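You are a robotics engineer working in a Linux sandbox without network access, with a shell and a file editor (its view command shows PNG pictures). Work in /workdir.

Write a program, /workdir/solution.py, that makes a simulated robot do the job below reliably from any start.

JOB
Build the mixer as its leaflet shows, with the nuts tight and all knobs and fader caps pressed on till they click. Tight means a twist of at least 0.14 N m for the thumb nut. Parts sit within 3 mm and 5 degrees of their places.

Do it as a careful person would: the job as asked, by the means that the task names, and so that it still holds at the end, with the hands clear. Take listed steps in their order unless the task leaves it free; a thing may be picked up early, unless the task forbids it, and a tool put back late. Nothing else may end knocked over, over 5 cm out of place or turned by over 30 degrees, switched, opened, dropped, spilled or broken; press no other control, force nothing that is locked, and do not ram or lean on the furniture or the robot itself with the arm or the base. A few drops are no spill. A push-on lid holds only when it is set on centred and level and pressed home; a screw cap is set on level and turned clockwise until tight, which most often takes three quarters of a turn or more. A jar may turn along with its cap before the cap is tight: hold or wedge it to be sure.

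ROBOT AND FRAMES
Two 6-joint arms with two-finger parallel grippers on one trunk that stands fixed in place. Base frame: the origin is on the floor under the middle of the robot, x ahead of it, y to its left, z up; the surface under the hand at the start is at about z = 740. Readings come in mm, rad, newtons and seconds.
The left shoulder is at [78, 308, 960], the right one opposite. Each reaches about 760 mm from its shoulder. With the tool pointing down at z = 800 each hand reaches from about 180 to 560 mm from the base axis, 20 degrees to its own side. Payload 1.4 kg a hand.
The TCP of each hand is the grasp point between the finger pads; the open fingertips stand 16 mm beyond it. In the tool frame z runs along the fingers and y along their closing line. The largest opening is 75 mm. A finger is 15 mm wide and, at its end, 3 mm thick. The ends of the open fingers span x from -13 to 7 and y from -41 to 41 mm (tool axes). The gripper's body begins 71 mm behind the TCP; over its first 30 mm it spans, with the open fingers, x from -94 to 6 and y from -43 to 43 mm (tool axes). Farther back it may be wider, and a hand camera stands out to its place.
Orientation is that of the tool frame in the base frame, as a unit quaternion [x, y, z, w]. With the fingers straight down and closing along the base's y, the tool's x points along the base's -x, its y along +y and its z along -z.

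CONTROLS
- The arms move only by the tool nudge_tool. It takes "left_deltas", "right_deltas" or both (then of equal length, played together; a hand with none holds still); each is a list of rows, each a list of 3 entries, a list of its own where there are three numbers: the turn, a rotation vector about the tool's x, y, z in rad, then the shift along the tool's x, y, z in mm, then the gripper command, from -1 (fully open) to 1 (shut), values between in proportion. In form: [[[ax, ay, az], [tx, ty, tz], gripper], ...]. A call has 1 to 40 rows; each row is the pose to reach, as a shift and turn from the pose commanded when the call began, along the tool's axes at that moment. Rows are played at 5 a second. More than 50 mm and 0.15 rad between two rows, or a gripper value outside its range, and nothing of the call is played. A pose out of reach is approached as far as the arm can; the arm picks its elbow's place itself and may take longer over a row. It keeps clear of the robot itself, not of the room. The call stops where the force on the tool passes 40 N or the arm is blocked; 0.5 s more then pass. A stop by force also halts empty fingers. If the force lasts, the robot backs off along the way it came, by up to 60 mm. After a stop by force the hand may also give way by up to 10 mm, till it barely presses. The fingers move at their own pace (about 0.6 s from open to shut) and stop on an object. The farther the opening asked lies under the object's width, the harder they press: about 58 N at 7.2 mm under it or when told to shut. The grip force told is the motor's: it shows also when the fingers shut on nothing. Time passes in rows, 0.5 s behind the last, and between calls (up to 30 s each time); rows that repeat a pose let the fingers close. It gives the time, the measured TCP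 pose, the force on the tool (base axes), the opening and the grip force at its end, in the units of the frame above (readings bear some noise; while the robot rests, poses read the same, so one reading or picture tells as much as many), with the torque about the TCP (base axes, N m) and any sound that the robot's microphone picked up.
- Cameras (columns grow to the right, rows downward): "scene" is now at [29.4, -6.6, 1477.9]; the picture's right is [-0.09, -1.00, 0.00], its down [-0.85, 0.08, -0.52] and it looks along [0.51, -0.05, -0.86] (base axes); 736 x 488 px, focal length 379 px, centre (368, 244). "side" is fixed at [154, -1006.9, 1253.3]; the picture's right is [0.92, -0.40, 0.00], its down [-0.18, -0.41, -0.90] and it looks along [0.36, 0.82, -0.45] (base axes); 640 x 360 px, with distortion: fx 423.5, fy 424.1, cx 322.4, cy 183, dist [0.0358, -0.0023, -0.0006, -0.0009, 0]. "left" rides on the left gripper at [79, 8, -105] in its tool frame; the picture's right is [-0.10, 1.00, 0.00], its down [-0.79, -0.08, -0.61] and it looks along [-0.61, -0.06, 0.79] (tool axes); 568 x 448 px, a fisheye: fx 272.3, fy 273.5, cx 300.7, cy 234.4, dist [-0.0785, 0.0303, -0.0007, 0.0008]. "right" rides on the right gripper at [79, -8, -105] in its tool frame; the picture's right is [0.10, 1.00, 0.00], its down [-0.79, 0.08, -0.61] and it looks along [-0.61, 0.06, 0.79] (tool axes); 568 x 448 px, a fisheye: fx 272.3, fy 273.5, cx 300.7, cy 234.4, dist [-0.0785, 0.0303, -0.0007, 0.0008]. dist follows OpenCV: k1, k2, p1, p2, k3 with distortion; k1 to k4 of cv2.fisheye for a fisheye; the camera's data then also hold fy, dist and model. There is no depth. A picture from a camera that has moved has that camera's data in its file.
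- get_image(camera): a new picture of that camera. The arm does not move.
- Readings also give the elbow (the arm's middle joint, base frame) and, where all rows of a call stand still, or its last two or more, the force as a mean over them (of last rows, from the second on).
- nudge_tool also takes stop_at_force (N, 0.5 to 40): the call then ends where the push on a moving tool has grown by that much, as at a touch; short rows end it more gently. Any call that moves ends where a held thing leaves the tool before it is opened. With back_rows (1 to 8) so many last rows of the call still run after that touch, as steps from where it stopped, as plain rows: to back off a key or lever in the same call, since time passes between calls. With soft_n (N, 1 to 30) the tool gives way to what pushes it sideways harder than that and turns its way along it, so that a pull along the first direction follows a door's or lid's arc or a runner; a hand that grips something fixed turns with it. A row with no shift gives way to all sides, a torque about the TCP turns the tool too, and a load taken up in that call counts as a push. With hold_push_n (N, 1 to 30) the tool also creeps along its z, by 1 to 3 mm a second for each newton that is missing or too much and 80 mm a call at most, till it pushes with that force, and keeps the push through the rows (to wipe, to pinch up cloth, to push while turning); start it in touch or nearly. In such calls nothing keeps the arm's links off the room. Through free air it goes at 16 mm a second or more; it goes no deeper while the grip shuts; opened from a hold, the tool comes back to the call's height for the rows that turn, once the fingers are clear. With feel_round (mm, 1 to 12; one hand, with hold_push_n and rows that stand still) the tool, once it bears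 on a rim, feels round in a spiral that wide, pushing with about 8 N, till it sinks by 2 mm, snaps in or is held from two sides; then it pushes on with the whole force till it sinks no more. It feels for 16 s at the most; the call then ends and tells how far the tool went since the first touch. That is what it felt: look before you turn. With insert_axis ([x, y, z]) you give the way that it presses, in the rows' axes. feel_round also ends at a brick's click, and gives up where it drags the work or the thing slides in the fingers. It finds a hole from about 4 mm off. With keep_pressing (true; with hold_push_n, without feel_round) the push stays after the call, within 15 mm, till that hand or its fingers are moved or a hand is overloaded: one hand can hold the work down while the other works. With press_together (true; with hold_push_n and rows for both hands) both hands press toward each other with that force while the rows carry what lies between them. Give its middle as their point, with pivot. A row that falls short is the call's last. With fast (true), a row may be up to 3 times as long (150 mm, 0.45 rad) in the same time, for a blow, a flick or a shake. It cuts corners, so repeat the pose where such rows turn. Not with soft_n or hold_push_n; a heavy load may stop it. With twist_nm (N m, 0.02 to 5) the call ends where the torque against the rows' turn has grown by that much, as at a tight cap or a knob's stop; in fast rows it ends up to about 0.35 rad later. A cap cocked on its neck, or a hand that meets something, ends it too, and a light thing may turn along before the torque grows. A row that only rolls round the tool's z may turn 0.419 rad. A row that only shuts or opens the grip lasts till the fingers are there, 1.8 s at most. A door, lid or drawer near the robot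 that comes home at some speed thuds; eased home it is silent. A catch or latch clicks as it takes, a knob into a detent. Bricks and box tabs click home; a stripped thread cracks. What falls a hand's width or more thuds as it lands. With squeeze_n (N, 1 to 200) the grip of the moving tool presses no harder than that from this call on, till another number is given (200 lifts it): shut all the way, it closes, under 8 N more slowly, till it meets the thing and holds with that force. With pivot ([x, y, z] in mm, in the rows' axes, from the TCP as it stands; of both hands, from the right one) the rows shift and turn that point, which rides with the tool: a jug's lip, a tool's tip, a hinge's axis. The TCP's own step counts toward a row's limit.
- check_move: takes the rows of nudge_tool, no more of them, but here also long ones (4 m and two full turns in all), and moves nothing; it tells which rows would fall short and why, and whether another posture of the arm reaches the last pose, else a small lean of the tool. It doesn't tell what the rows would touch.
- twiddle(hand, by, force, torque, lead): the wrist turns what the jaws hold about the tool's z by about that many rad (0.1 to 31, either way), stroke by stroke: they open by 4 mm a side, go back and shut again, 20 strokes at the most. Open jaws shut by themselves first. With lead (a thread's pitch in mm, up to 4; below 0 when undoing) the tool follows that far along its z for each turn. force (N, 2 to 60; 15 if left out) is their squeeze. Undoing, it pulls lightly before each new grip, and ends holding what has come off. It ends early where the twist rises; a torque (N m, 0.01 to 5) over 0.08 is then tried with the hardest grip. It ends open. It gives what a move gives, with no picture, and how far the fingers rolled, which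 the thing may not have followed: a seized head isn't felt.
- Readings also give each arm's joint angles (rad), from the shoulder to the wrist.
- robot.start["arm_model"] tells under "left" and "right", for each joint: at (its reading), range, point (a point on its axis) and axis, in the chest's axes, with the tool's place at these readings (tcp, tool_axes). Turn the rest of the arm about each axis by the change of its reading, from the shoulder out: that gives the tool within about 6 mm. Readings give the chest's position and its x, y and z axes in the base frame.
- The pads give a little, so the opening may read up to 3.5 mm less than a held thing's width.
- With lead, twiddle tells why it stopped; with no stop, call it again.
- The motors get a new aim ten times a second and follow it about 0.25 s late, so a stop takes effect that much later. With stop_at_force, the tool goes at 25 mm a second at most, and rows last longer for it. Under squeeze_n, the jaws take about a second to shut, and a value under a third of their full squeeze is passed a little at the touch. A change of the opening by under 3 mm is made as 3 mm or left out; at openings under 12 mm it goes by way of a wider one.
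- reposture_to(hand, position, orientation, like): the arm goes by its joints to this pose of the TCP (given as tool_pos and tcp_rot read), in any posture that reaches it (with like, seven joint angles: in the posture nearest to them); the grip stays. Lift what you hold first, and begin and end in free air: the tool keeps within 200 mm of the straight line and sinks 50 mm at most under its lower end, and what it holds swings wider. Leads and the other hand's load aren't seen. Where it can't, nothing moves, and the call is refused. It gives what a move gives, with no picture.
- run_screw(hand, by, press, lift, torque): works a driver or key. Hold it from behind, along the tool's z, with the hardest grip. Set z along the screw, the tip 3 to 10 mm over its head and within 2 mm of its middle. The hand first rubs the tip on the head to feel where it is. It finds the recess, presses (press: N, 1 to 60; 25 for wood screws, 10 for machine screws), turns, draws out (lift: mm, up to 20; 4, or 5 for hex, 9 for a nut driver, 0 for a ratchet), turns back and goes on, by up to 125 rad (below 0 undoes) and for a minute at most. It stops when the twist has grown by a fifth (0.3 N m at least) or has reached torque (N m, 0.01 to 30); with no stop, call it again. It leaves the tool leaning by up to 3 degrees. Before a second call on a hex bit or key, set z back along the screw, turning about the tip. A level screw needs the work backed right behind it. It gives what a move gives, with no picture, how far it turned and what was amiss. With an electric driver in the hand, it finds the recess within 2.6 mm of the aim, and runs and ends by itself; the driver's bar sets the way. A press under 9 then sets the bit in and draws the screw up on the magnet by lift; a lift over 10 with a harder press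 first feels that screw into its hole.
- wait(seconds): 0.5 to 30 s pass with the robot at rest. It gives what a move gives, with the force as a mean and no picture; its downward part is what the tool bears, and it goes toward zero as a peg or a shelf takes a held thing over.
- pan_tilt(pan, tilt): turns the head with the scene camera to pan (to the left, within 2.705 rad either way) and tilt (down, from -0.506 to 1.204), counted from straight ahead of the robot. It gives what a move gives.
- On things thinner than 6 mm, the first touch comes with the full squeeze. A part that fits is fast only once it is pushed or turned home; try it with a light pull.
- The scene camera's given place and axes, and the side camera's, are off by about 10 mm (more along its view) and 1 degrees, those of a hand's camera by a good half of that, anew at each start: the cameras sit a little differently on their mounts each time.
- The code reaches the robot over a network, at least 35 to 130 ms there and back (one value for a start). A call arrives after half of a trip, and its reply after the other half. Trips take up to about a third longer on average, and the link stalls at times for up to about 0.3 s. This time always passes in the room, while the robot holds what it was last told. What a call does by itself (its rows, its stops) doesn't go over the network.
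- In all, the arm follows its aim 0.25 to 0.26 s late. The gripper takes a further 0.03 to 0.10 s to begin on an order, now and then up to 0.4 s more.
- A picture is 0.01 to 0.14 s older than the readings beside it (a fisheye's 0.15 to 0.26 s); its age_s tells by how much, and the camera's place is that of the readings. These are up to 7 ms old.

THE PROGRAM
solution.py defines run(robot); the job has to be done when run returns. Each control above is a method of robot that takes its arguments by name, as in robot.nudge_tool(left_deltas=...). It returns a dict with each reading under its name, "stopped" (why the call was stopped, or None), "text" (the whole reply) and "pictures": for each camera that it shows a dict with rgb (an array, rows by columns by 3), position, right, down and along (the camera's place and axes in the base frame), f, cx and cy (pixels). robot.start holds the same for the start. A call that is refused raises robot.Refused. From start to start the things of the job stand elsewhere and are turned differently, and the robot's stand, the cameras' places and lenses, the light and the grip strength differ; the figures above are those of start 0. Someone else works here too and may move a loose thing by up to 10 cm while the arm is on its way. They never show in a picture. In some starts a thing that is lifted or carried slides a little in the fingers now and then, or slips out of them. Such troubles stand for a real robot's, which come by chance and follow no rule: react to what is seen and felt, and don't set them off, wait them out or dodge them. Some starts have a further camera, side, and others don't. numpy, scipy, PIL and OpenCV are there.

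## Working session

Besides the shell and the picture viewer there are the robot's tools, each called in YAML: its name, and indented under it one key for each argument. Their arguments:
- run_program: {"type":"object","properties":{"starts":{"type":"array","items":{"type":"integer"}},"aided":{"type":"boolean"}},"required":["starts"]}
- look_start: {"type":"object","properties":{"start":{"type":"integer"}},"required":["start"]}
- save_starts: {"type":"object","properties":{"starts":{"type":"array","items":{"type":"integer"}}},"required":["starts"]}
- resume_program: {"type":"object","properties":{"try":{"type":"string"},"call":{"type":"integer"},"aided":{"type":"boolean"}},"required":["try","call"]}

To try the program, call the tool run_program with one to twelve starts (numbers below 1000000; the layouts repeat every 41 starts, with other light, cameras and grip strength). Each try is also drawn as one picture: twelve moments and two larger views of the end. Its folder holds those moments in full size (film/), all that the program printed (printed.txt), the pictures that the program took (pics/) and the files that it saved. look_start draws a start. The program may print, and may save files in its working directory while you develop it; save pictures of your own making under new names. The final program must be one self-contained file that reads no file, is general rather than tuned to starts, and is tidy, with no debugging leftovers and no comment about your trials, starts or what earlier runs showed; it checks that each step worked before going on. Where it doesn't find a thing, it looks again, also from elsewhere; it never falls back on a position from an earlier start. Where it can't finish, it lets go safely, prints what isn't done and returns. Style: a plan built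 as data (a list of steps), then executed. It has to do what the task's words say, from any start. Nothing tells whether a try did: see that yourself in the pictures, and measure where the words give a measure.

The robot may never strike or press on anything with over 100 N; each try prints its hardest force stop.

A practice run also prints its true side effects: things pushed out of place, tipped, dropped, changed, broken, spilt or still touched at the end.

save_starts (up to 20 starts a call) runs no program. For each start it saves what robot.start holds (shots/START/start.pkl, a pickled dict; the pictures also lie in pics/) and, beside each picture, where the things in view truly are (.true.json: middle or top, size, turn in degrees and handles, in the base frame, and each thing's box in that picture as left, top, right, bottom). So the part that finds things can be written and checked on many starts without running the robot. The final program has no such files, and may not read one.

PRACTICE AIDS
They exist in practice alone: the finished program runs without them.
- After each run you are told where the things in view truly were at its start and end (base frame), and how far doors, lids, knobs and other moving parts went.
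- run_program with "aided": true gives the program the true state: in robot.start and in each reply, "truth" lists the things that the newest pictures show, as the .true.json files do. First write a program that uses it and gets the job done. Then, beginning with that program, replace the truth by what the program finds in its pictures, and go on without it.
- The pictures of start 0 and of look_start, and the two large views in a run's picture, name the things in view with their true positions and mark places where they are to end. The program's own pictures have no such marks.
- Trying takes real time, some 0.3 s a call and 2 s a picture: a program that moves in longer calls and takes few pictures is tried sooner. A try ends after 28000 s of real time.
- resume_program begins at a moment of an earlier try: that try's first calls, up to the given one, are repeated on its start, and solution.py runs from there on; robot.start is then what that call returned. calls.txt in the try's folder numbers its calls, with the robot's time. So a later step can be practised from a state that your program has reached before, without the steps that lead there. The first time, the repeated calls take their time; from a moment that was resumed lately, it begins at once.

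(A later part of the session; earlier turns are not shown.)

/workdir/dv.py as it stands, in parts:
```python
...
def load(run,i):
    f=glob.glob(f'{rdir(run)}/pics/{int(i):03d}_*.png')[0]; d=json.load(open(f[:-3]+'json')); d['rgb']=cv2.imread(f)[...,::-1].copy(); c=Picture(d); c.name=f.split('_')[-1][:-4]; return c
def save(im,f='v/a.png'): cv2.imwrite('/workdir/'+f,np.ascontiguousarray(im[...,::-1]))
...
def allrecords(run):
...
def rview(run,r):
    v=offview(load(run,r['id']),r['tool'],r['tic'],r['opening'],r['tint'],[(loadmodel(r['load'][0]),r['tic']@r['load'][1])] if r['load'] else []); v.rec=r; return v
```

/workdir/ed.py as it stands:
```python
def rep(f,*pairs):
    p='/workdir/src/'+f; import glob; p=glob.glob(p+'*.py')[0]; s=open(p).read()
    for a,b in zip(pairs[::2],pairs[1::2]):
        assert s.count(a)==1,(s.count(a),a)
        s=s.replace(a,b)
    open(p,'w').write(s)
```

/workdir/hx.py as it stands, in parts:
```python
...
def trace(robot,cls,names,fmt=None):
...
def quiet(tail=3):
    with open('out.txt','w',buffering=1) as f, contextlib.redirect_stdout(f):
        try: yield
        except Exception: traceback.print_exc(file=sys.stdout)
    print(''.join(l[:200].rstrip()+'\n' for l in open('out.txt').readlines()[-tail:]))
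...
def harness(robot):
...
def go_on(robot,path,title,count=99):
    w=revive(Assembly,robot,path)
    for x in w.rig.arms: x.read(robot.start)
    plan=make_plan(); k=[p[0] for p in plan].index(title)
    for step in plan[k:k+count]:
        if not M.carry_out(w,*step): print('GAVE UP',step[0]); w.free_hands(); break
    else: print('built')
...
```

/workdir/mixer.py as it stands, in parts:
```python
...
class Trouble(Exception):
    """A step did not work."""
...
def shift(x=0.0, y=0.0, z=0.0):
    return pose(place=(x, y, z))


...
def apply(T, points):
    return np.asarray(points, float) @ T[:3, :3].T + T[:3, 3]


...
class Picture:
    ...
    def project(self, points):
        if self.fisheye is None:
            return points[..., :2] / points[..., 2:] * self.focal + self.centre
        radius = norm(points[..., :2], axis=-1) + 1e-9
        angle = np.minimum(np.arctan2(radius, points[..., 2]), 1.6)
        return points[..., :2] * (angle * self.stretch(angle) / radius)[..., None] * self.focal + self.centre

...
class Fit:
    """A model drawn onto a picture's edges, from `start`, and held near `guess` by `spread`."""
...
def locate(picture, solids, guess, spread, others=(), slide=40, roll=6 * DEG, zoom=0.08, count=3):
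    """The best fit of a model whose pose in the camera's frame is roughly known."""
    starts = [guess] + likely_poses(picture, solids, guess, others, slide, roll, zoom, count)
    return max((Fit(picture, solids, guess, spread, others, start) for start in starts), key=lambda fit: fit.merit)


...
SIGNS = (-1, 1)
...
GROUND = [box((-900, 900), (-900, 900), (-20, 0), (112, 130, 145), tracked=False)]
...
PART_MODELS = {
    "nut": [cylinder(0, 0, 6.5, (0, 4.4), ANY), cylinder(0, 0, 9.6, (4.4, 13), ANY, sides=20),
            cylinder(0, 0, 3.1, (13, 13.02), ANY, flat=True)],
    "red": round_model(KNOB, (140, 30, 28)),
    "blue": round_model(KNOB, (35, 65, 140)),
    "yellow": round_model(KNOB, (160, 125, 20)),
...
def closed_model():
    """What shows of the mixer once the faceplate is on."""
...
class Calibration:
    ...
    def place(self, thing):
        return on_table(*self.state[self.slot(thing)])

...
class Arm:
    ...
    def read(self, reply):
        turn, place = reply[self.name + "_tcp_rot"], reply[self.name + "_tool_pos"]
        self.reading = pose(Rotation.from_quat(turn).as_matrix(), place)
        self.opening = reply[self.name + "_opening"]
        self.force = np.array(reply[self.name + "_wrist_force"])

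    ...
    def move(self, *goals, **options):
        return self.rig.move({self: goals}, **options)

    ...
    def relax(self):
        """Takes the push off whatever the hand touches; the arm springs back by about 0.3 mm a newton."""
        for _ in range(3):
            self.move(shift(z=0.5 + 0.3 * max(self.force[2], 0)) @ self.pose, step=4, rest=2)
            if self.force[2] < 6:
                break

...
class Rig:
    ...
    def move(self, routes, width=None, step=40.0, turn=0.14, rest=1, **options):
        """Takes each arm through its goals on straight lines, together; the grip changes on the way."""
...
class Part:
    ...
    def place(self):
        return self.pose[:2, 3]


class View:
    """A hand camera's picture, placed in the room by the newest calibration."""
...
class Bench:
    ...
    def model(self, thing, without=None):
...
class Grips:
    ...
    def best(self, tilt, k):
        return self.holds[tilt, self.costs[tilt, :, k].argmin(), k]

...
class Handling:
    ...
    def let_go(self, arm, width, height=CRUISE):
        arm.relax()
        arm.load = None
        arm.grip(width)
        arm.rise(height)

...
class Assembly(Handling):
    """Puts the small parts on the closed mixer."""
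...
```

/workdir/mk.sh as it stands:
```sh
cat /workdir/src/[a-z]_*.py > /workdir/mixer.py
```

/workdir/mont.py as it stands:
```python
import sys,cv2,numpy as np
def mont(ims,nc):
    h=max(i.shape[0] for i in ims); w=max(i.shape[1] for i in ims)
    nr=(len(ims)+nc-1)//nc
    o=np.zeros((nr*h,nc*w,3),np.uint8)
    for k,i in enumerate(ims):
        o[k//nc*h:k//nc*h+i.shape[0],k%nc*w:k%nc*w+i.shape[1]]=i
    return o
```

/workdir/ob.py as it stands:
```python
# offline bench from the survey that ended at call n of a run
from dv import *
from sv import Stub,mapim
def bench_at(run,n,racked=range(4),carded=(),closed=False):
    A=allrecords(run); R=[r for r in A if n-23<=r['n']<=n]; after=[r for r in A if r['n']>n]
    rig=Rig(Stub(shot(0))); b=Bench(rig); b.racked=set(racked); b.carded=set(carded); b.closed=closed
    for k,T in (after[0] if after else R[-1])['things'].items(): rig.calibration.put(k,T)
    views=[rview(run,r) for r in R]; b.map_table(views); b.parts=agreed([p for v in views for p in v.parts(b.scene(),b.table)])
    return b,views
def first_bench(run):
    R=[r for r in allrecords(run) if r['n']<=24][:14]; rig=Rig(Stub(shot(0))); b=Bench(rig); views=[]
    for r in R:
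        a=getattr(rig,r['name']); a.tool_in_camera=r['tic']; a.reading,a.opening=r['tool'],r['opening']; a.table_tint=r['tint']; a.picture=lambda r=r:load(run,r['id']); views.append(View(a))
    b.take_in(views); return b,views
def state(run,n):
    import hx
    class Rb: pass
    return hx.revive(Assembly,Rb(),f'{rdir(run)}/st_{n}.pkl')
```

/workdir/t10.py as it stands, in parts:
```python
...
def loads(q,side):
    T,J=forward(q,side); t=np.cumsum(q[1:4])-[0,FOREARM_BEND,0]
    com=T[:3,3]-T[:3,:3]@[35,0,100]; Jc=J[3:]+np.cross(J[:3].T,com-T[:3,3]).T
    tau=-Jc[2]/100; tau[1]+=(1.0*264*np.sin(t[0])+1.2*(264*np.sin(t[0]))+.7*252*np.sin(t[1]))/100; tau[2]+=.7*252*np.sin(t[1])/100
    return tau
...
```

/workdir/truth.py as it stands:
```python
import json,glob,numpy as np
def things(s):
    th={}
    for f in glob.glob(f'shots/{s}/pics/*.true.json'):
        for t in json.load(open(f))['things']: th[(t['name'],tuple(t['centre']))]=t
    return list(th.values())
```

```bash
cd /workdir; cat > t80.py <<'E'
from dv import *
import re,collections
out=[]
for f in sorted(glob.glob('runs/05[05]*/out.txt')):
    run=f.split('/')[1]; A=allrecords(run)
    for m in re.finditer(r'\[(\d+)-(\d+)\] thread (.*)',open(f).read()):
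        a,b=int(m.group(1)),int(m.group(2)); R=[r for r in A if a<r['n']<=b and r['load']]
        if len(R)<3: continue
        R=R[1:]; kind=R[-1]['load'][0]; pics=[load(run,r['id']) for r in R]
        T=R[-1]['tic']@R[-1]['load'][1]
        px=pics[-1].project(apply(T,np.vstack([s.corners for s in PART_MODELS[kind]])))
        mask=np.zeros(pics[0].rgb.shape[:2],np.uint8); cv2.fillConvexPoly(mask,cv2.convexHull(px.astype(np.int32)),1)
        mask=cv2.erode(mask,np.ones((3,3)))>0
        for i in range(1,len(R)):
            p,q=(cv2.GaussianBlur(x.rgb.astype(np.float32),(0,0),1) for x in pics[i-1:i+1])
            d=abs(np.log(p[mask]+20)-np.log(q[mask]+20)).mean()
            out.append((kind,d,run,R[i]['n'],R[i]['opening']-R[i-1]['opening'],i==len(R)-1))
for kind in PART_MODELS:
    o=sorted([x for x in out if x[0]==kind],key=lambda x:-x[1]); print(kind,len(o),np.percentile([x[1] for x in o],[50,90,99]).round(3))
    for x in o[:4]: print('   %.3f'%x[1],x[2],x[3],'%.1f'%x[4],x[5])
print([(x[0],x[2],x[3],round(x[4],1)) for x in out if abs(x[4])>.15])
E
python3 t80.py
```

```text
nut 160 [0.07 0.13 0.21]
   0.343 055_start98 355 -1.0 True
   0.222 050_start61 475 -0.9 True
   0.204 050_start59 505 0.0 False
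   0.202 055_start65 392 -0.8 True
red 103 [0.05 0.09 0.14]
   0.188 050_start60 665 0.0 False
   0.135 050_start50 716 0.0 True
   0.125 050_start60 692 0.0 False
   0.119 050_start63 639 0.0 True
blue 95 [0.05 0.09 0.15]
   0.153 050_start50 779 0.0 False
   0.147 055_start99 727 0.0 False
   0.120 050_start63 746 0.0 False
   0.117 055_start99 762 0.0 True
yellow 43 [0.06 0.12 0.19]
   0.215 055_start99 825 0.0 False
   0.166 055_start99 839 0.0 True
   0.158 055_start99 832 0.0 False
   0.141 055_start64 941 0.0 False
black 35 [0.04 0.06 0.07]
   0.072 050_start62 841 0.0 False
   0.069 055_start84 765 0.0 True
   0.068 050_start60 838 0.0 True
   0.063 055_start65 774 0.0 False
cap 95 [0.06 0.09 0.13]
   0.134 055_start99 880 0.0 False
   0.126 050_start60 979 0.0 False
   0.121 050_start60 971 0.0 False
   0.113 055_start99 887 0.0 False
[('nut', '050_start59', 321, -0.2), ('nut', '050_start60', 402, -0.2), ('nut', '050_start60', 484, -1.0), ('nut', '050_start60', 538, -0.2), ('nut', '050_start61', 475, -0.9), ('nut', '050_start62', 394, -0.3), ('nut', '050_start62', 509, -0.2), ('nut', '050_start63', 416, -0.2), ('nut', '050_start63', 419, -0.7), ('nut', '050_start63', 472, -0.7), ('nut', '055_start64', 413, -0.3), ('nut', '055_start64', 595, -0.6), ('nut', '055_start65', 392, -0.8), ('nut', '055_start65', 444, -0.3), ('nut', '055_start65', 514, -0.3), ('nut', '055_start83', 314, -0.6), ('nut', '055_start83', 370, -0.6), ('nut', '055_start83', 434, -0.3), ('blue', '055_start83', 696, -0.3), ('red', '055_start84', 620, -0.5), ('nut', '055_start98', 355, -1.0), ('nut', '055_start99', 330, -0.8)]
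```

```bash
cd /workdir; cat > t81.py <<'E'
import json,glob,numpy as np
from scipy.spatial.transform import Rotation as R
n=0
for f in sorted(glob.glob('runs/04[3-9]*/log.jsonl')+glob.glob('runs/05[05]*/log.jsonl')):
    prev={}; ev=[]
    for l in open(f):
        d=json.loads(l); r=d['r']
        if d['call']!='nudge_tool': continue
        for s in('left','right'):
            op=r[s+'_opening']; F=r[s+'_gripper_force']; p=np.array(r[s+'_tool_pos']); Q=R.from_quat(r[s+'_tcp_rot'])
            if F<20 or op<11: prev.pop(s,None); continue
            ts=[t for t in r.get('truth') or [] if any(k in t['name'] for k in('knob','nut','cap')) and np.linalg.norm(np.array(t['centre'])-p)<40]
            t=min(ts,key=lambda t:np.linalg.norm(np.array(t['centre'])-p)) if ts else None
            if not t: prev.pop(s,None); continue
            c=np.array(t['centre']); tilt=t.get('tilt') or 0
            if s in prev:
                p0,Q0,c0,t0,nm=prev[s]; small=np.linalg.norm(p-p0)<20 and (Q*Q0.inv()).magnitude()<.05; j=Q.inv().apply((c-p)-(c0-p0))
                if nm==t['name'] and (small and np.linalg.norm(j)>3.3 or abs(tilt-t0)>=3.5): ev.append('%d:%s j%s t%s>%s%s'%(d['n'],t['name'][:4],j.round(),t0,tilt,'' if small else ' (far)'))
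            prev[s]=(p,Q,c,tilt,t['name'])
    n+=1
    if ev: print(f.split('/')[1],'; '.join(ev)[:300])
print(n)
E
python3 t81.py
```

```text
050_start50 824:blue j[ 1. -0.  4.] t1>1
050_start59 646:red  j[0. 1. 4.] t1>0; 767:blue j[1. 0. 3.] t1>1
050_start60 483:thum j[ 1. -1. -2.] t0>6; 485:thum j[-2.  2. -0.] t6>0 (far); 644:red  j[3. 1. 5.] t0>1
050_start61 620:red  j[-0. -1.  3.] t0>0
050_start62 652:red  j[ 1. -0.  3.] t0>0; 669:red  j[ 2. -3. -1.] t1>1; 714:blue j[2. 0. 4.] t0>0; 756:blue j[-3.  1. -2.] t1>1; 783:blue j[-1. -1.  4.] t0>0; 814:blue j[1. 1. 4.] t1>1
050_start63 763:blue j[ 1. -1.  3.] t1>0
055_start64 807:blue j[-0.  1.  4.] t1>1; 828:blue j[2. 1. 3.] t1>1; 849:blue j[ 0. -1.  3.] t2>2
055_start65 593:red  j[1. 0. 3.] t1>0; 631:red  j[-0. -0.  3.] t1>1; 664:red  j[1. 1. 3.] t1>1; 729:blue j[1. 0. 3.] t1>1
055_start83 704:blue j[-0. -0.  3.] t0>0; 733:blue j[ 1. -1.  3.] t1>1
055_start84 598:red  j[2. 0. 4.] t0>1; 697:blue j[ 0. -1.  4.] t1>1; 813:red  j[ 0. -1.  5.] t0>0
055_start98 354:thum j[ 6.  0. -1.] t0>8; 467:thum j[-1.  2. -3.] t18>18; 469:thum j[-3. -2. -4.] t18>17; 470:thum j[-0. -0. -3.] t17>1; 476:thum j[-3.  4.  4.] t1>0; 479:thum j[ -5.  -0. -10.] t0>51; 482:thum j[-1.  0.  3.] t52>52
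055_start99 511:thum j[-0.  3.  2.] t1>0; 628:red  j[2. 0. 4.] t1>1; 660:red  j[3. 1. 2.] t0>0; 692:blue j[0. 0. 4.] t1>1; 737:blue j[-1. -0.  3.] t0>0; 766:blue j[ 4. -0.  3.] t0>1
31
```

```bash
cd /workdir; grep -v "    see \|    held" runs/055_start98/out.txt | awk '/STEP thumb nut 2/{f=1} f{print}' | sed 's/cap([0-9,-]*) //g; s/red([0-9,-]*) //g; s/blue([0-9,-]*) //g' | cut -c1-230 | sed -n 9,50p; cat > t82.py <<'E'
from ob import *
import glob
for n in sorted(int(f.split('_s')[-1][:-4]) for f in glob.glob('runs/055_start98/st_s*.pkl')):
    w=state('055_start98','s%d'%n); print(n,['%s(%.0f,%.0f)w%.1f'%(p.kind,*p.place,p.weight) for p in w.bench.parts if p.kind in('nut','yellow')])
E
python3 t82.py
```

```text
[365-366] free_hands -> 
SURVEY #388 case(433.9,-0.8,740.0;-89.8) rack(634.6,284.5,740.0;-96.4) yellow(369,244) nut(469,-285) nut(417,-248) black(409,-403) nut(569,74) nut(578,169)
[388-397] pick RAISED Trouble('the nut part is not where it was')
thumb nut 2: the nut part is not where it was
[397-401] free_hands -> 
SURVEY #423 case(433.2,-1.0,740.0;-89.9) rack(634.3,284.0,740.0;83.5) nut(416,-248) nut(467,-285) yellow(367,246) black(411,-404) nut(574,129) nut(574,78)
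[423-431] pick RAISED Trouble('the nut part is not where it was')
thumb nut 2: the nut part is not where it was
[431-435] free_hands -> 
SURVEY #457 case(433.2,-1.0,740.0;-89.9) rack(634.6,283.8,740.0;-96.5) nut(467,-285) yellow(371,243) nut(414,-249) black(411,-402) nut(373,265) nut(576,122)
[457-463] pick nut(370,243) T(l,1,w19,tilt8) -> 
[463-468] hover L(op16.3) case (-111.0,76.0,60.5;0.0) 12 2.00 -> (432.7,-0.7,740.3;-90.0)
[463-481] thread RAISED Trouble('the nut part does not go over its pin')
thumb nut 2: the nut part does not go over its pin
[483-491] set_down L(op30.3) (430.0,190.0,740.0;-75.0) -> 
[481-491] put_back L(op30.3) -> 
[481-492] free_hands -> 
SURVEY #514 case(433.1,-0.8,740.0;-90.0) rack(634.8,283.7,740.0;-96.5) yellow(422,190) nut(415,-247) nut(467,-285) black(410,-404) nut(572,132) nut(566,73)
[514-522] pick RAISED Trouble('the nut part is not where it was')
thumb nut 2: the nut part is not where it was
[522-526] free_hands -> 
SURVEY #548 case(433.2,-0.8,740.0;-90.0) rack(634.7,283.8,740.0;-96.5) nut(415,-248) yellow(421,190) nut(466,-285) black(410,-403) nut(564,135) nut(568,72)
[548-556] pick RAISED Trouble('the nut part is not where it was')
thumb nut 2: the nut part is not where it was
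[556-560] free_hands -> 
SURVEY #582 case(433.2,-0.8,740.0;-90.0) rack(634.7,284.0,740.0;83.5) yellow(422,190) nut(467,-284) nut(418,-247) black(411,-404) nut(581,113) nut(567,76)
[582-590] pick RAISED Trouble('the nut part is not where it was')
thumb nut 2: the nut part is not where it was
[590-594] free_hands -> 
Not done: thumb nut 2, thumb nut 3, thumb nut 4, red gain knob 1, red gain knob 2, red gain knob 3, blue tone knob 1, blue tone knob 2, blue tone knob 3, black main knob, yellow knob, fader cap 1, fader cap 2, fader cap 3, last lo
24 ['yellow(455,76)w6.0', 'nut(456,182)w5.2', 'nut(469,-282)w4.6', 'nut(392,-47)w4.0', 'nut(502,286)w3.9']
388 ['yellow(369,244)w5.3', 'nut(469,-285)w4.7', 'nut(417,-248)w3.6', 'nut(569,74)w0.2', 'nut(578,169)w0.2']
423 ['nut(416,-248)w5.0', 'nut(467,-285)w4.1', 'yellow(367,246)w2.2', 'nut(574,129)w0.3', 'nut(574,78)w0.2']
457 ['nut(467,-285)w4.8', 'yellow(371,243)w3.9', 'nut(414,-249)w4.1', 'nut(373,265)w0.5', 'nut(576,122)w0.3']
514 ['yellow(422,190)w5.4', 'nut(415,-247)w5.0', 'nut(467,-285)w4.8', 'nut(572,132)w0.6', 'nut(566,73)w0.4']
548 ['nut(415,-248)w5.5', 'yellow(421,190)w4.9', 'nut(466,-285)w4.8', 'nut(564,135)w0.6', 'nut(568,72)w0.4']
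582 ['yellow(422,190)w5.7', 'nut(467,-284)w5.1', 'nut(418,-247)w3.8', 'nut(581,113)w0.6', 'nut(567,76)w0.5']
```

```bash
cd /workdir; cat > t83.py <<'E'
from dv import *
import re,collections,multiprocessing as mp
def one(f):
    out=[]; run=f.split('/')[1]; A=allrecords(run)
    for m in re.finditer(r'\[(\d+)-(\d+)\] thread (.*)',open(f).read()):
        a,b=int(m.group(1)),int(m.group(2)); R=[r for r in A if a<r['n']<=b and r['load']]
        if 'RAISED' in m.group(3): continue
        r=R[-1]; kind,X=r['load']; v=rview(run,r); case=inv(v.camera)@r['things']['case']
        case=locate(v.picture,closed_model()+GROUND,case,(0.005,0.005,0.01,2,2,1.5),[v.fingers,(PART_MODELS[kind],r['tic']@X)],8,0,0,1).pose
        behind=[v.fingers,(closed_model()+GROUND,case)]
        fits=[Fit(v.picture,PART_MODELS[kind],r['tic']@shift(x)@X,(0.01,0.01,0.02,3,3,0.2),behind,reaches=(8,5,3,2,2),spacing=2.0) for x in(0,-6,6)]
        d=[norm((inv(r['tic']@X)@f.pose)[:2,3]) for f in fits]
        out.append((kind,run,b,d,[f.quality for f in fits]))
    return out
out=sum(mp.Pool(4).map(one,sorted(glob.glob('runs/05[05]*/out.txt'))),[])
for kind in PART_MODELS:
    o=[x for x in out if x[0]==kind]; best=lambda x:x[3][int(np.argmax(x[4]))]
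    print(kind,len(o),np.percentile([x[3][0] for x in o],[50,90,100]).round(2),np.percentile([x[4][0] for x in o],[0,10,50]).round(2))
    for x in sorted(o,key=lambda x:-max(best(x),x[3][0]))[:4]: print('   ',x[1],x[2],np.round(x[3],1),np.round(x[4],2))
E
nproc; time python3 t83.py
```

```text
2
nut 46 [0.18 1.37 3.2 ] [0.49 0.79 0.91]
    055_start98 355 [1.2 3.6 5.2] [0.49 0.33 0.61]
    055_start65 518 [3.2 5.7 3.2] [0.95 0.21 0.95]
    050_start61 475 [1.7 3.8 7.2] [0.9  0.32 0.31]
    050_start63 419 [1.5 5.3 7.3] [0.92 0.52 0.39]
red 33 [0.28 0.57 1.53] [0.47 0.54 0.91]
    050_start63 667 [ 0.6  2.6 11.8] [0.55 0.64 0.23]
    050_start60 639 [0.3 2.3 8. ] [0.62 0.68 0.31]
    055_start99 656 [1.2 1.2 2.3] [0.6  0.27 0.82]
    050_start60 717 [1.5 2.  8.7] [0.47 0.2  0.3 ]
blue 33 [0.19 0.58 0.87] [0.51 0.73 0.94]
    055_start83 729 [0.4 1.6 1.4] [0.98 0.78 1.  ]
    055_start99 687 [0.9 0.9 2.5] [0.71 0.71 0.42]
    050_start62 709 [0.7 0.7 6.9] [0.61 0.61 0.29]
    050_start61 712 [0.7 0.7 4.6] [0.83 0.84 0.42]
yellow 11 [0.27 0.54 0.76] [0.48 0.51 0.83]
    050_start50 919 [ 0.8  0.5 11.9] [0.48 0.36 0.32]
    050_start59 823 [ 0.5 10.5  0.5] [0.9  0.35 0.92]
    055_start99 839 [ 0.5  0.6 11.6] [0.62 0.46 0.37]
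    050_start61 856 [0.3 0.4 1.6] [0.83 0.88 0.45]
black 11 [0.09 0.12 0.14] [0.86 0.86 0.93]
    055_start99 799 [0.1 0.1 4.1] [0.92 0.92 0.29]
    055_start83 758 [0.1 0.1 0.1] [0.97 0.97 0.97]
    055_start64 914 [0.1 0.1 0.1] [0.92 0.92 0.92]
    050_start61 811 [0.1 0.1 0.1] [0.93 0.93 0.92]
cap 31 [0.22 0.55 1.88] [0.31 0.4  0.56]
    050_start63 868 [ 0.6 10.9  9.5] [0.34 0.4  0.34]
    055_start99 898 [0.8 9.5 4.5] [0.31 0.37 0.26]
    050_start60 941 [ 0.3 11.2  4.5] [0.46 0.33 0.48]
    055_start99 1102 [1.9 7.7 8.5] [0.48 0.39 0.29]
real	0m22.531s
user	0m39.587s
sys	0m0.452s
```

```bash
cd /workdir; cat > e.py <<'E'
from ed import rep
rep('i','''        """Lowers a hand through a goal until its part bears lightly on something, and takes a look.

        Gives the view, the case's pose in it, and the part's pose in the case's frame.
        """
''','''        """Lowers a hand through a goal until its part bears lightly on something, and takes a look."""
''','''                break
        view = View(arm)
        seen = view.camera @ locate(view.picture, self.bench.model("case") + GROUND, inv(view.camera) @ case,
                                    (0.005, 0.005, 0.01, 2, 2, 1.5), [view.fingers, *view.held], 8, 0, 0, 1).pose
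        return view, seen, inv(seen) @ view.tool @ arm.load.pose
''','''                break
        return self.look_past_part(arm, case, 8)

    def look_past_part(self, arm, case, slide):
        """A view from a hand that holds a part, the case's pose in it, and the part's pose in the case's frame."""
        view = View(arm)
        seen = view.camera @ locate(view.picture, self.bench.model("case") + GROUND, inv(view.camera) @ case,
                                    (0.005, 0.005, 0.01, 2, 2, 1.5), [view.fingers, *view.held], slide, 0, 0, 1).pose
        return view, seen, inv(seen) @ view.tool @ arm.load.pose
''','''        """Lets go of a part that is on its pin, and looks whether it has stayed there."""
        self.let_go(arm, arm.opening + 13, 85)
''','''        """Lets go of a part that is on its pin, and looks whether it has stayed there."""
        if not seat.fast and self.play_on_pin(arm) > 60:
            raise Trouble(f"the {seat.kind} part is beside its pin")
        self.let_go(arm, arm.opening + 13, 85)
''','''    def leave_on_pin(self''','''    def play_on_pin(self, arm):
        """Tugs the part in a hand to both sides, and gives how far it goes on the mixer."""
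        arm.relax()
        start, places = arm.pose, []
        for side in SIGNS:
            arm.move(start @ shift(y=7 * side), step=3.6, rest=2)
            places.append(self.look_past_part(arm, self.bench.place("case"), 16)[2][:3, 3])
        arm.move(start @ shift(y=-1), step=3.6)
        return (places[1] - places[0]) @ (inv(self.bench.place("case")) @ start)[:3, 1]

    def leave_on_pin(self''')
E
python3 e.py; sh mk.sh; grep -n "STEP thumb" runs/055_start98/out.txt runs/055_start64/out.txt runs/055_start83/out.txt
cat > solution.py <<'E'
import sys; sys.path.insert(0,'/workdir')
from hx import *
def run(robot):
  with quiet(1):
    robot=harness(robot); trace(robot,Assembly,['play_on_pin'])
    op=Assembly.play_on_pin
    def play(self,arm):
        r=op(self,arm); print('F',arm.force,'op',arm.opening); return r
    Assembly.play_on_pin=play
    go_on(robot,'/workdir/runs/055_start98/st_335.pkl','thumb nut 2',3)
E
```

```text
runs/055_start98/out.txt:86:STEP thumb nut 1 #277 t431
runs/055_start98/out.txt:104:STEP thumb nut 2 #335 t645
runs/055_start64/out.txt:92:STEP thumb nut 1 #323 t456
runs/055_start64/out.txt:112:STEP thumb nut 2 #393 t683
runs/055_start64/out.txt:132:STEP thumb nut 3 #460 t906
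runs/055_start64/out.txt:152:STEP thumb nut 4 #533 t1138
runs/055_start83/out.txt:109:STEP thumb nut 1 #285 t432
runs/055_start83/out.txt:129:STEP thumb nut 2 #351 t651
runs/055_start83/out.txt:152:STEP thumb nut 3 #417 t870
runs/055_start83/out.txt:170:STEP thumb nut 4 #475 t1098
```

resume_program:
  try: "055_start98"
  call: 335
  aided: true

```text
start 98: the program ran to its end; ended at 1341 s after 218 calls; force stops 0; side effects: none; picture: runs/056_start98/film.png
truly, at the start (base frame, mm): mixer case middle [589.0, 22.0, 770.0], turned -86.0 degrees; channel card middle [639.0, 361.0, 776.0], turned -95.0 degrees; channel card middle [627.0, 230.0, 776.0], turned -95.0 degrees; channel card middle [635.0, 317.0, 776.0], turned -95.0 degrees; main card middle [631.0, 274.0, 776.0], turned -95.0 degrees; faceplate middle [621.0, -332.0, 758.0], turned -85.0 degrees; thumb nut middle [501.0, 290.0, 746.0], turned 106.0 degrees; thumb nut middle [457.0, 184.0, 746.0], turned 155.0 degrees; thumb nut middle [477.0, -278.0, 746.0], turned 67.0 degrees; thumb nut middle [394.0, -46.0, 746.0], turned -101.0 degrees; red knob middle [701.0, 430.0, 749.0], turned -150.0 degrees; red knob middle [400.0, -115.0, 749.0], turned -134.0 degrees; red knob middle [423.0, 133.0, 749.0], turned 175.0 degrees; blue knob middle [433.0, -61.0, 749.0], turned 65.0 degrees; blue knob middle [434.0, 22.0, 749.0], turned 132.0 degrees; blue knob middle [378.0, 311.0, 749.0], turned 71.0 degrees
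truly, at the end (base frame, mm): mixer case middle [438.0, 6.0, 770.0], turned -88.0 degrees; channel card middle [436.0, 75.0, 778.0], turned -89.0 degrees; channel card middle [439.0, -17.0, 778.0], turned -89.0 degrees; channel card middle [438.0, 29.0, 778.0], turned -89.0 degrees; main card middle [440.0, -63.0, 778.0], turned -88.0 degrees; faceplate middle [438.0, 7.0, 808.0], turned -89.0 degrees; thumb nut middle [359.0, 115.0, 799.0], turned 110.0 degrees; thumb nut middle [511.0, 119.0, 799.0], turned 127.0 degrees; thumb nut middle [365.0, -107.0, 799.0], turned 34.0 degrees; thumb nut middle [517.0, -103.0, 799.0], turned -115.0 degrees; red knob middle [701.0, 430.0, 749.0], turned -150.0 degrees; red knob middle [365.0, -302.0, 749.0], turned -164.0 degrees; red knob middle [368.0, 192.0, 749.0], turned -170.0 degrees; blue knob middle [365.0, -182.0, 749.0], turned 49.0 degrees; blue knob middle [363.0, -242.0, 749.0], turned 42.0 degrees; blue knob middle [378.0, 311.0, 749.0], turned 71.0 degrees
built
```

```bash
cd /workdir; grep -v "    see " runs/056_start98/out.txt | cut -c1-200
```

```text
STEP thumb nut 2 #0 t0
[0-6] pick nut(456,179) T(l,-1,w19,tilt8) -> 
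[6-11] hover L(op17.6) case (-111.0,76.0,60.5;0.0) 12 2.00 -> (433.1,-0.4,740.9;-89.8)
    held (-0.3,2.9,0.0)
    held (0.8,0.1,-0.2)
    held (0.4,0.7,-0.2)
    held (-2.6,-0.4,-2.0)
[6-31] thread L(op16.9) nut@-111,76 -> (433.1,-0.4,740.9;-89.8)
[32-38] play_on_pin L(op16.9) -> -0.38
F [-3.3  2.   0.3] op 16.9
[42-42] height_on_pin vl (34.5,23.2,296.6;-44.7) nut@-111,76 -> 5.77
[42-46] hover L(op32.9) case (-110.0,75.7,73.1;165.0) 22 1.50 32 -> (434.3,-0.1,741.1;-89.6)
    #67 stopped in row 27 (left hand): the torque grew by the amount asked; the commanded pose is now the measured one
    #69 stopped in row 5 (left hand): the torque grew by the amount asked; the commanded pose is now the measured one
[73-73] height_on_pin vl (1.4,-159.6,98.4;123.0) nut@-111,76 -> -0.12
[42-73] screw_down nut@-111,76 -> 
STEP thumb nut 3 #73 t880
[73-82] pick nut(466,-286) T(r,1,w19,tilt4) -> 
[82-86] hover R(op16.9) case (111.0,-76.0,60.5;0.0) 12 2.00 -> (434.2,-0.9,741.1;-89.9)
    held (0.0,3.8,0.7)
    held (0.9,-0.3,-0.1)
    held (-1.1,-0.4,-2.2)
[82-101] thread R(op16.9) nut@111,-76 -> (434.2,-0.9,741.1;-89.9)
[102-108] play_on_pin R(op16.9) -> -0.28
F [3.1 1.5 1. ] op 16.9
[112-112] height_on_pin vr (101.4,-135.2,137.9;-104.0) nut@111,-76 -> 6.52
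[112-118] hover R(op32.9) case (110.9,-76.1,72.8;-135.0) 22 1.50 32 -> (434.0,0.0,740.0;-89.5)
    #139 stopped in row 30 (right hand): the torque grew by the amount asked; the commanded pose is now the measured one
    #141 stopped in row 8 (right hand): the torque grew by the amount asked; the commanded pose is now the measured one
[145-145] height_on_pin vr (-107.9,-12.0,250.5;70.6) nut@111,-76 -> 0.79
[112-145] screw_down nut@111,-76 -> 
STEP thumb nut 4 #145 t1112
[145-151] pick nut(413,-250) T(r,-1,w19,tilt8) -> 
[151-158] hover R(op17.8) case (111.0,76.0,60.5;0.0) 12 2.00 -> (436.0,-1.1,740.4;-90.1)
    held (0.0,2.6,-0.1)
    held (-0.1,4.4,-0.1)
    held (0.3,-0.4,-2.1)
[151-175] thread R(op17.2) nut@111,76 -> (436.0,-1.1,740.4;-90.1)
[176-182] play_on_pin R(op16.8) -> -0.30
F [5.6 2.  1.8] op 16.8
[186-186] height_on_pin vr (-48.3,-161.2,100.1;-102.6) nut@111,76 -> 6.05
[186-191] hover R(op32.9) case (111.7,76.7,73.1;-135.0) 22 1.50 32 -> (435.2,-0.7,739.8;-89.5)
    #212 stopped in row 7 (right hand): the torque grew by the amount asked; the commanded pose is now the measured one
    #214 stopped in row 4 (right hand): the torque grew by the amount asked; the commanded pose is now the measured one
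[218-218] height_on_pin vr (-15.4,24.7,287.5;48.9) nut@111,76 -> -0.12
[186-218] screw_down nut@111,76 -> 
built
```

```bash
cd /workdir; cat > solution.py <<'E'
import sys; sys.path.insert(0,'/workdir')
from hx import *
def run(robot):
  with quiet(1):
    robot=harness(robot); trace(robot,Assembly,['play_on_pin'])
    ot=Assembly.touch; oth=Assembly.thread; first=[0]
    def thread(self,arm,seat): first[0]=1; return oth(self,arm,seat)
    def touch(self,arm,goal,case):
        if first[0]:
            first[0]=0; ot(self,arm,goal,case); print('FREE'); self.play_on_pin(arm)
        return ot(self,arm,goal,case)
    Assembly.touch=touch; Assembly.thread=thread
    go_on(robot,'/workdir/runs/055_start98/st_335.pkl','thumb nut 2',5)
E
```

```text
(no output)
```

resume_program:
  try: "055_start98"
  call: 335

```text
start 98: the program ran to its end; ended at 1550 s after 427 calls; force stops 0; side effects: none; picture: runs/057_start98/film.png
truly, at the start (base frame, mm): mixer case middle [589.0, 22.0, 770.0], turned -86.0 degrees; channel card middle [639.0, 361.0, 776.0], turned -95.0 degrees; channel card middle [627.0, 230.0, 776.0], turned -95.0 degrees; channel card middle [635.0, 317.0, 776.0], turned -95.0 degrees; main card middle [631.0, 274.0, 776.0], turned -95.0 degrees; faceplate middle [621.0, -332.0, 758.0], turned -85.0 degrees; thumb nut middle [501.0, 290.0, 746.0], turned 106.0 degrees; thumb nut middle [457.0, 184.0, 746.0], turned 155.0 degrees; thumb nut middle [477.0, -278.0, 746.0], turned 67.0 degrees; thumb nut middle [394.0, -46.0, 746.0], turned -101.0 degrees; red knob middle [701.0, 430.0, 749.0], turned -150.0 degrees; red knob middle [400.0, -115.0, 749.0], turned -134.0 degrees; red knob middle [423.0, 133.0, 749.0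], turned 175.0 degrees; blue knob middle [433.0, -61.0, 749.0], turned 65.0 degrees; blue knob middle [434.0, 22.0, 749.0], turned 132.0 degrees; blue knob middle [378.0, 311.0, 749.0], turned 71.0 degrees
truly, at the end (base frame, mm): mixer case middle [438.0, 6.0, 770.0], turned -88.0 degrees; channel card middle [437.0, 75.0, 778.0], turned -88.0 degrees; channel card middle [439.0, -17.0, 778.0], turned -88.0 degrees; channel card middle [438.0, 29.0, 778.0], turned -89.0 degrees; main card middle [440.0, -63.0, 778.0], turned -89.0 degrees; faceplate middle [439.0, 6.0, 808.0], turned -89.0 degrees; thumb nut middle [359.0, 115.0, 799.0], turned 110.0 degrees; thumb nut middle [511.0, 119.0, 799.0], turned 125.0 degrees; thumb nut middle [365.0, -107.0, 799.0], turned 35.0 degrees; thumb nut middle [528.0, -95.0, 801.0], turned 74.0 degrees; red knob middle [701.0, 430.0, 749.0], turned -150.0 degrees; red knob middle [365.0, -302.0, 749.0], turned -164.0 degrees; red knob middle [368.0, 192.0, 749.0], turned -170.0 degrees; blue knob middle [365.0, -182.0, 749.0], turned 49.0 degrees; blue knob middle [363.0, -242.0, 749.0], turned 42.0 degrees; blue knob middle [378.0, 311.0, 749.0], turned 71.0 degrees
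[423-427] free_hands ->
```

```bash
cd /workdir; grep -v "    see \|    #\|hover\|height_on" runs/057_start98/out.txt | cut -c1-160
```

```text
STEP thumb nut 2 #0 t0
[0-7] pick nut(457,179) T(l,-1,w19,tilt8) -> 
    held (0.9,2.0,-0.4)
FREE
[15-21] play_on_pin L(op17.6) -> 10.05
    held (0.6,5.2,-0.7)
    held (0.8,-0.2,-0.2)
    held (0.2,-0.4,-2.2)
[7-34] thread L(op16.6) nut@-111,76 -> (433.5,-0.4,741.1;-89.8)
[35-41] play_on_pin L(op16.6) -> -0.39
[45-78] screw_down nut@-111,76 -> 
STEP thumb nut 3 #78 t896
[78-87] pick nut(466,-286) T(r,1,w19,tilt4) -> 
    held (1.0,3.3,-0.5)
FREE
[94-100] play_on_pin R(op16.9) -> -0.35
    held (-1.0,3.9,-0.2)
    held (-1.1,1.2,-0.1)
    held (0.9,-1.2,-0.1)
    held (-1.0,-0.4,-2.2)
[87-119] thread R(op16.9) nut@111,-76 -> (434.3,-0.8,740.9;-90.0)
[120-126] play_on_pin R(op16.9) -> -0.27
[130-163] screw_down nut@111,-76 -> 
STEP thumb nut 4 #163 t1148
[163-170] pick nut(413,-250) T(r,-0,w19,tilt8) -> 
    held (0.4,4.2,0.1)
FREE
[179-185] play_on_pin R(op17.8) -> -0.33
    held (1.0,4.3,0.3)
    held (1.1,2.1,-0.0)
    held (0.8,0.1,-0.2)
    held (0.2,-0.4,-1.2)
[170-205] thread R(op16.8) nut@111,76 -> (436.2,-0.1,740.7;-89.8)
[206-212] play_on_pin R(op16.8) -> 7.15
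thumb nut 4: the nut part has not stayed on its pin
[222-223] free_hands -> 
SURVEY #245 case(434.8,-1.0,740.0;-89.7) rack(634.6,284.4,740.0;-96.4) cap(447,250) cap(489,-215) yellow(369,245) red(367,186) cap(420,-188) blue(359,-187) red(
[245-253] pick RAISED Trouble('the nut part is not where it was')
thumb nut 4: the nut part is not where it was
[253-257] free_hands -> 
SURVEY #279 case(434.1,-1.2,740.0;-89.8) rack(634.4,284.1,740.0;-96.4) cap(419,-189) cap(446,249) cap(487,-214) red(368,187) yellow(369,247) blue(380,307) blue(
[279-287] pick RAISED Trouble('the nut part is not where it was')
thumb nut 4: the nut part is not where it was
[287-291] free_hands -> 
SURVEY #313 case(434.2,-1.1,740.0;-89.8) rack(634.5,284.1,740.0;-96.4) cap(419,-189) cap(447,249) cap(486,-214) yellow(369,246) red(369,187) red(355,-308) blue(
[313-321] pick RAISED Trouble('the nut part is not where it was')
thumb nut 4: the nut part is not where it was
[321-325] free_hands -> 
SURVEY #347 case(434.1,-1.1,740.0;-89.8) rack(634.5,284.1,740.0;-96.4) cap(419,-189) cap(446,249) yellow(368,247) cap(486,-214) red(369,186) blue(381,308) red(3
[347-355] pick RAISED Trouble('the nut part is not where it was')
thumb nut 4: the nut part is not where it was
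[355-359] free_hands -> 
SURVEY #381 case(434.2,-1.1,740.0;-89.8) rack(634.9,284.4,740.0;83.6) yellow(369,244) cap(418,-189) red(370,188) cap(486,-214) cap(446,247) red(355,-309) blue(3
[381-389] pick RAISED Trouble('the nut part is not where it was')
thumb nut 4: the nut part is not where it was
[389-393] free_hands -> 
SURVEY #415 case(434.1,-1.3,740.0;-89.8) rack(634.7,283.5,740.0;-96.5) yellow(369,245) cap(486,-214) cap(446,249) red(369,186) cap(417,-188) blue(357,-187) blue
[415-423] pick RAISED Trouble('the nut part is not where it was')
thumb nut 4: the nut part is not where it was
GAVE UP thumb nut 4
[423-427] free_hands -> 
```

```bash
cd /workdir; cat > t84.py <<'E'
from dv import *
import sys
run=sys.argv[1]; ns=list(map(int,sys.argv[2:]))
A=allrecords(run); ims=[]
for n in ns:
    r=min(A,key=lambda r:abs(r['n']-n)); p=load(run,r['id']); print(r['n'],r['opening'])
    c=p.project(apply(r['tic'],(0,0,12))).astype(int)
    ims.append(cv2.resize(p.rgb[c[1]-50:c[1]+50,c[0]-45:c[0]+45],None,fx=3,fy=3,interpolation=cv2.INTER_CUBIC))
save(np.hstack(ims))
E
python3 t84.py 057_start98 176 198 202 205 209 211 216
```

```text
Traceback (most recent call last):
  File "/workdir/t84.py", line 4, in <module>
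    A=allrecords(run); ims=[]
  File "/workdir/dv.py", line 49, in allrecords
    assert len(out)==len(fs)
           ^^^^^^^^^^^^^^^^^
AssertionError
```

View /workdir/v/a.png

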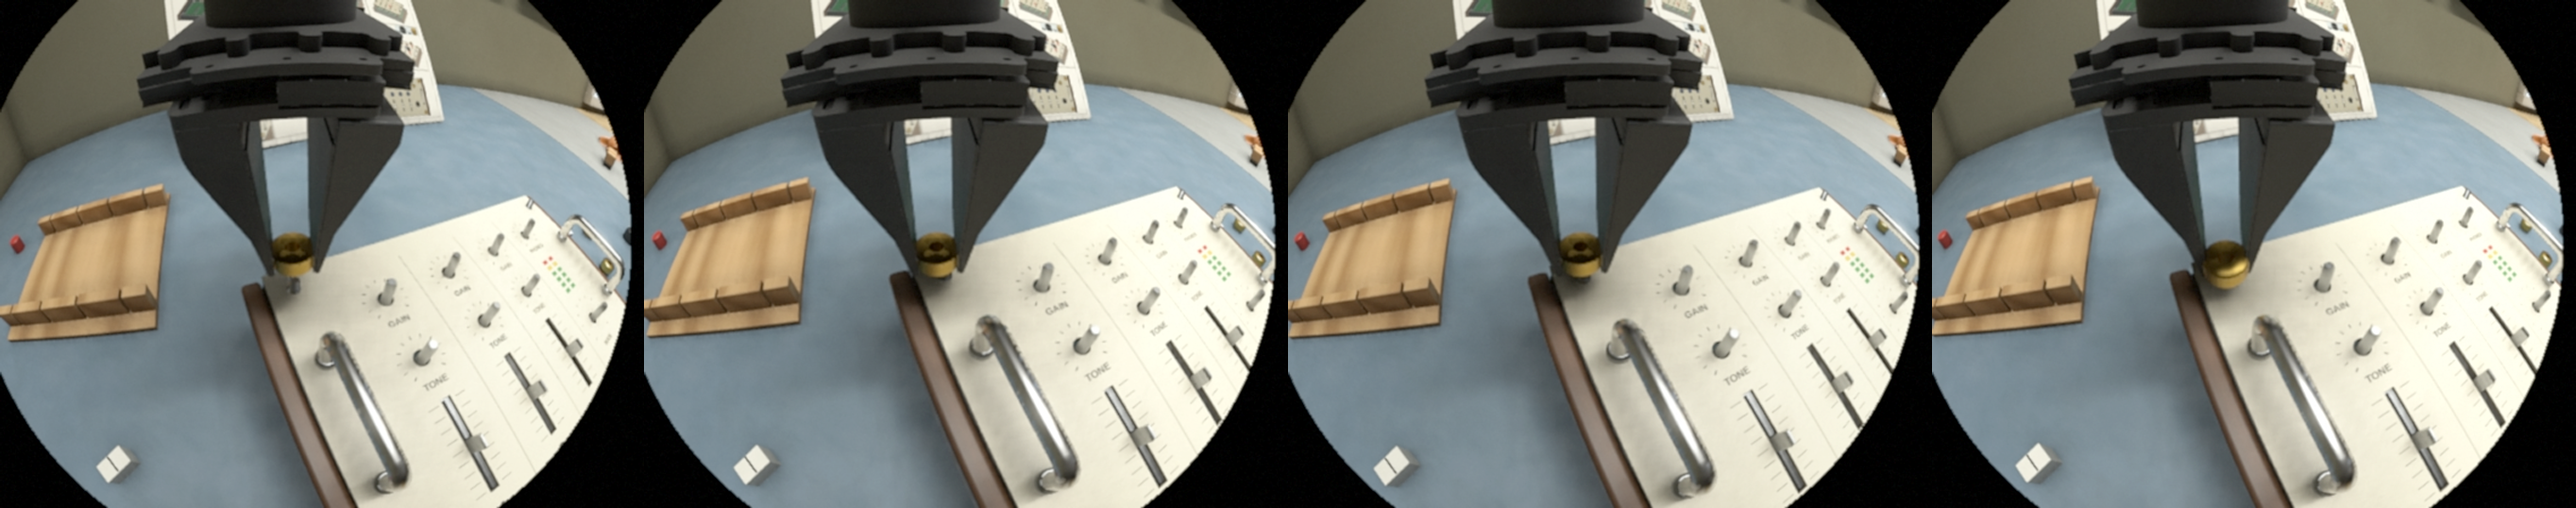

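```bash
cd /workdir; sed -n 1,62p dv.py | cut -c1-220 | grep -n "def \|assert\|glob" ; sed -n 40,52p dv.py; ls runs/057_start98/pics | head -8;  ls runs/057_start98/pics | wc -l
```

```text
1:import json,glob,pickle,cv2,numpy as np
7:def rdir(run): return sorted(glob.glob(f'/workdir/runs/{run}*'),key=len)[0]
8:def load(run,i):
9:    f=glob.glob(f'{rdir(run)}/pics/{int(i):03d}_*.png')[0]; d=json.load(open(f[:-3]+'json')); d['rgb']=cv2.imread(f)[...,::-1].copy(); c=Picture(d); c.name=f.split('_')[-1][:-4]; return c
10:def save(im,f='v/a.png'): cv2.imwrite('/workdir/'+f,np.ascontiguousarray(im[...,::-1]))
11:def shot(s): return pickle.load(open(f'/workdir/shots/{s}/start.pkl','rb'))
12:def draw(pic,fits,k=2,gamma=.75,crop=None):
24:def offview(pic,tool,tic,opening,tint,held=()):
28:def records(run):
33:    fs=[x for x in sorted(glob.glob(rdir(run)+'/pics/*_[lr]*.png'),key=lambda x:int(x.split('/')[-1].split('_')[0])) if int(x.split('/')[-1].split('_')[0])>0]
39:def loadmodel(k): return PART_MODELS.get(k) or (plate_model() if k=='plate' else card_model(False))
40:def view(run,n,R=None):
42:def allrecords(run):
47:    fs=[x for x in sorted(glob.glob(rdir(run)+'/pics/*_[lr]*.png'),key=lambda x:int(x.split('/')[-1].split('_')[0])) if int(x.split('/')[-1].split('_')[0])>0]
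49:    assert len(out)==len(fs)
51:def rview(run,r):
def view(run,n,R=None):
    r=(R or records(run))[n]; v=offview(load(run,r['id']),r['tool'],r['tic'],r['opening'],r['tint'],[(loadmodel(r['load'][0]),r['tic']@r['load'][1])] if r['load'] else []); v.rec=r; return v
def allrecords(run):
    f=open(rdir(run)+'/views.pkl','rb'); out=[]
    while 1:
        try: out.append(pickle.load(f))
        except EOFError: break
    fs=[x for x in sorted(glob.glob(rdir(run)+'/pics/*_[lr]*.png'),key=lambda x:int(x.split('/')[-1].split('_')[0])) if int(x.split('/')[-1].split('_')[0])>0]
    for r,x in zip(out,fs): r['id']=int(x.split('/')[-1].split('_')[0])
    assert len(out)==len(fs)
    return out
def rview(run,r):
    v=offview(load(run,r['id']),r['tool'],r['tic'],r['opening'],r['tint'],[(loadmodel(r['load'][0]),r['tic']@r['load'][1])] if r['load'] else []); v.rec=r; return v
383_left.json
383_left.png
385_left.json
385_left.png
392_left.json
392_left.png
395_left.json
395_left.png
310
```

```bash
cd /workdir; python3 - <<'E'
s=open('dv.py').read()
s=s.replace("""    for r,x in zip(out,fs): r['id']=int(x.split('/')[-1].split('_')[0])
    assert len(out)==len(fs)
    return out""","""    for r,x in zip(out[::-1],fs[::-1]): r['id']=int(x.split('/')[-1].split('_')[0])
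    return out""")
open('dv.py','w').write(s)
E
python3 t84.py 057_start98 176 198 202 205 209 211 216
```

```text
175 17.8
198 17.7
205 16.8
205 16.8
209 16.8
211 16.8
216 29.8
```

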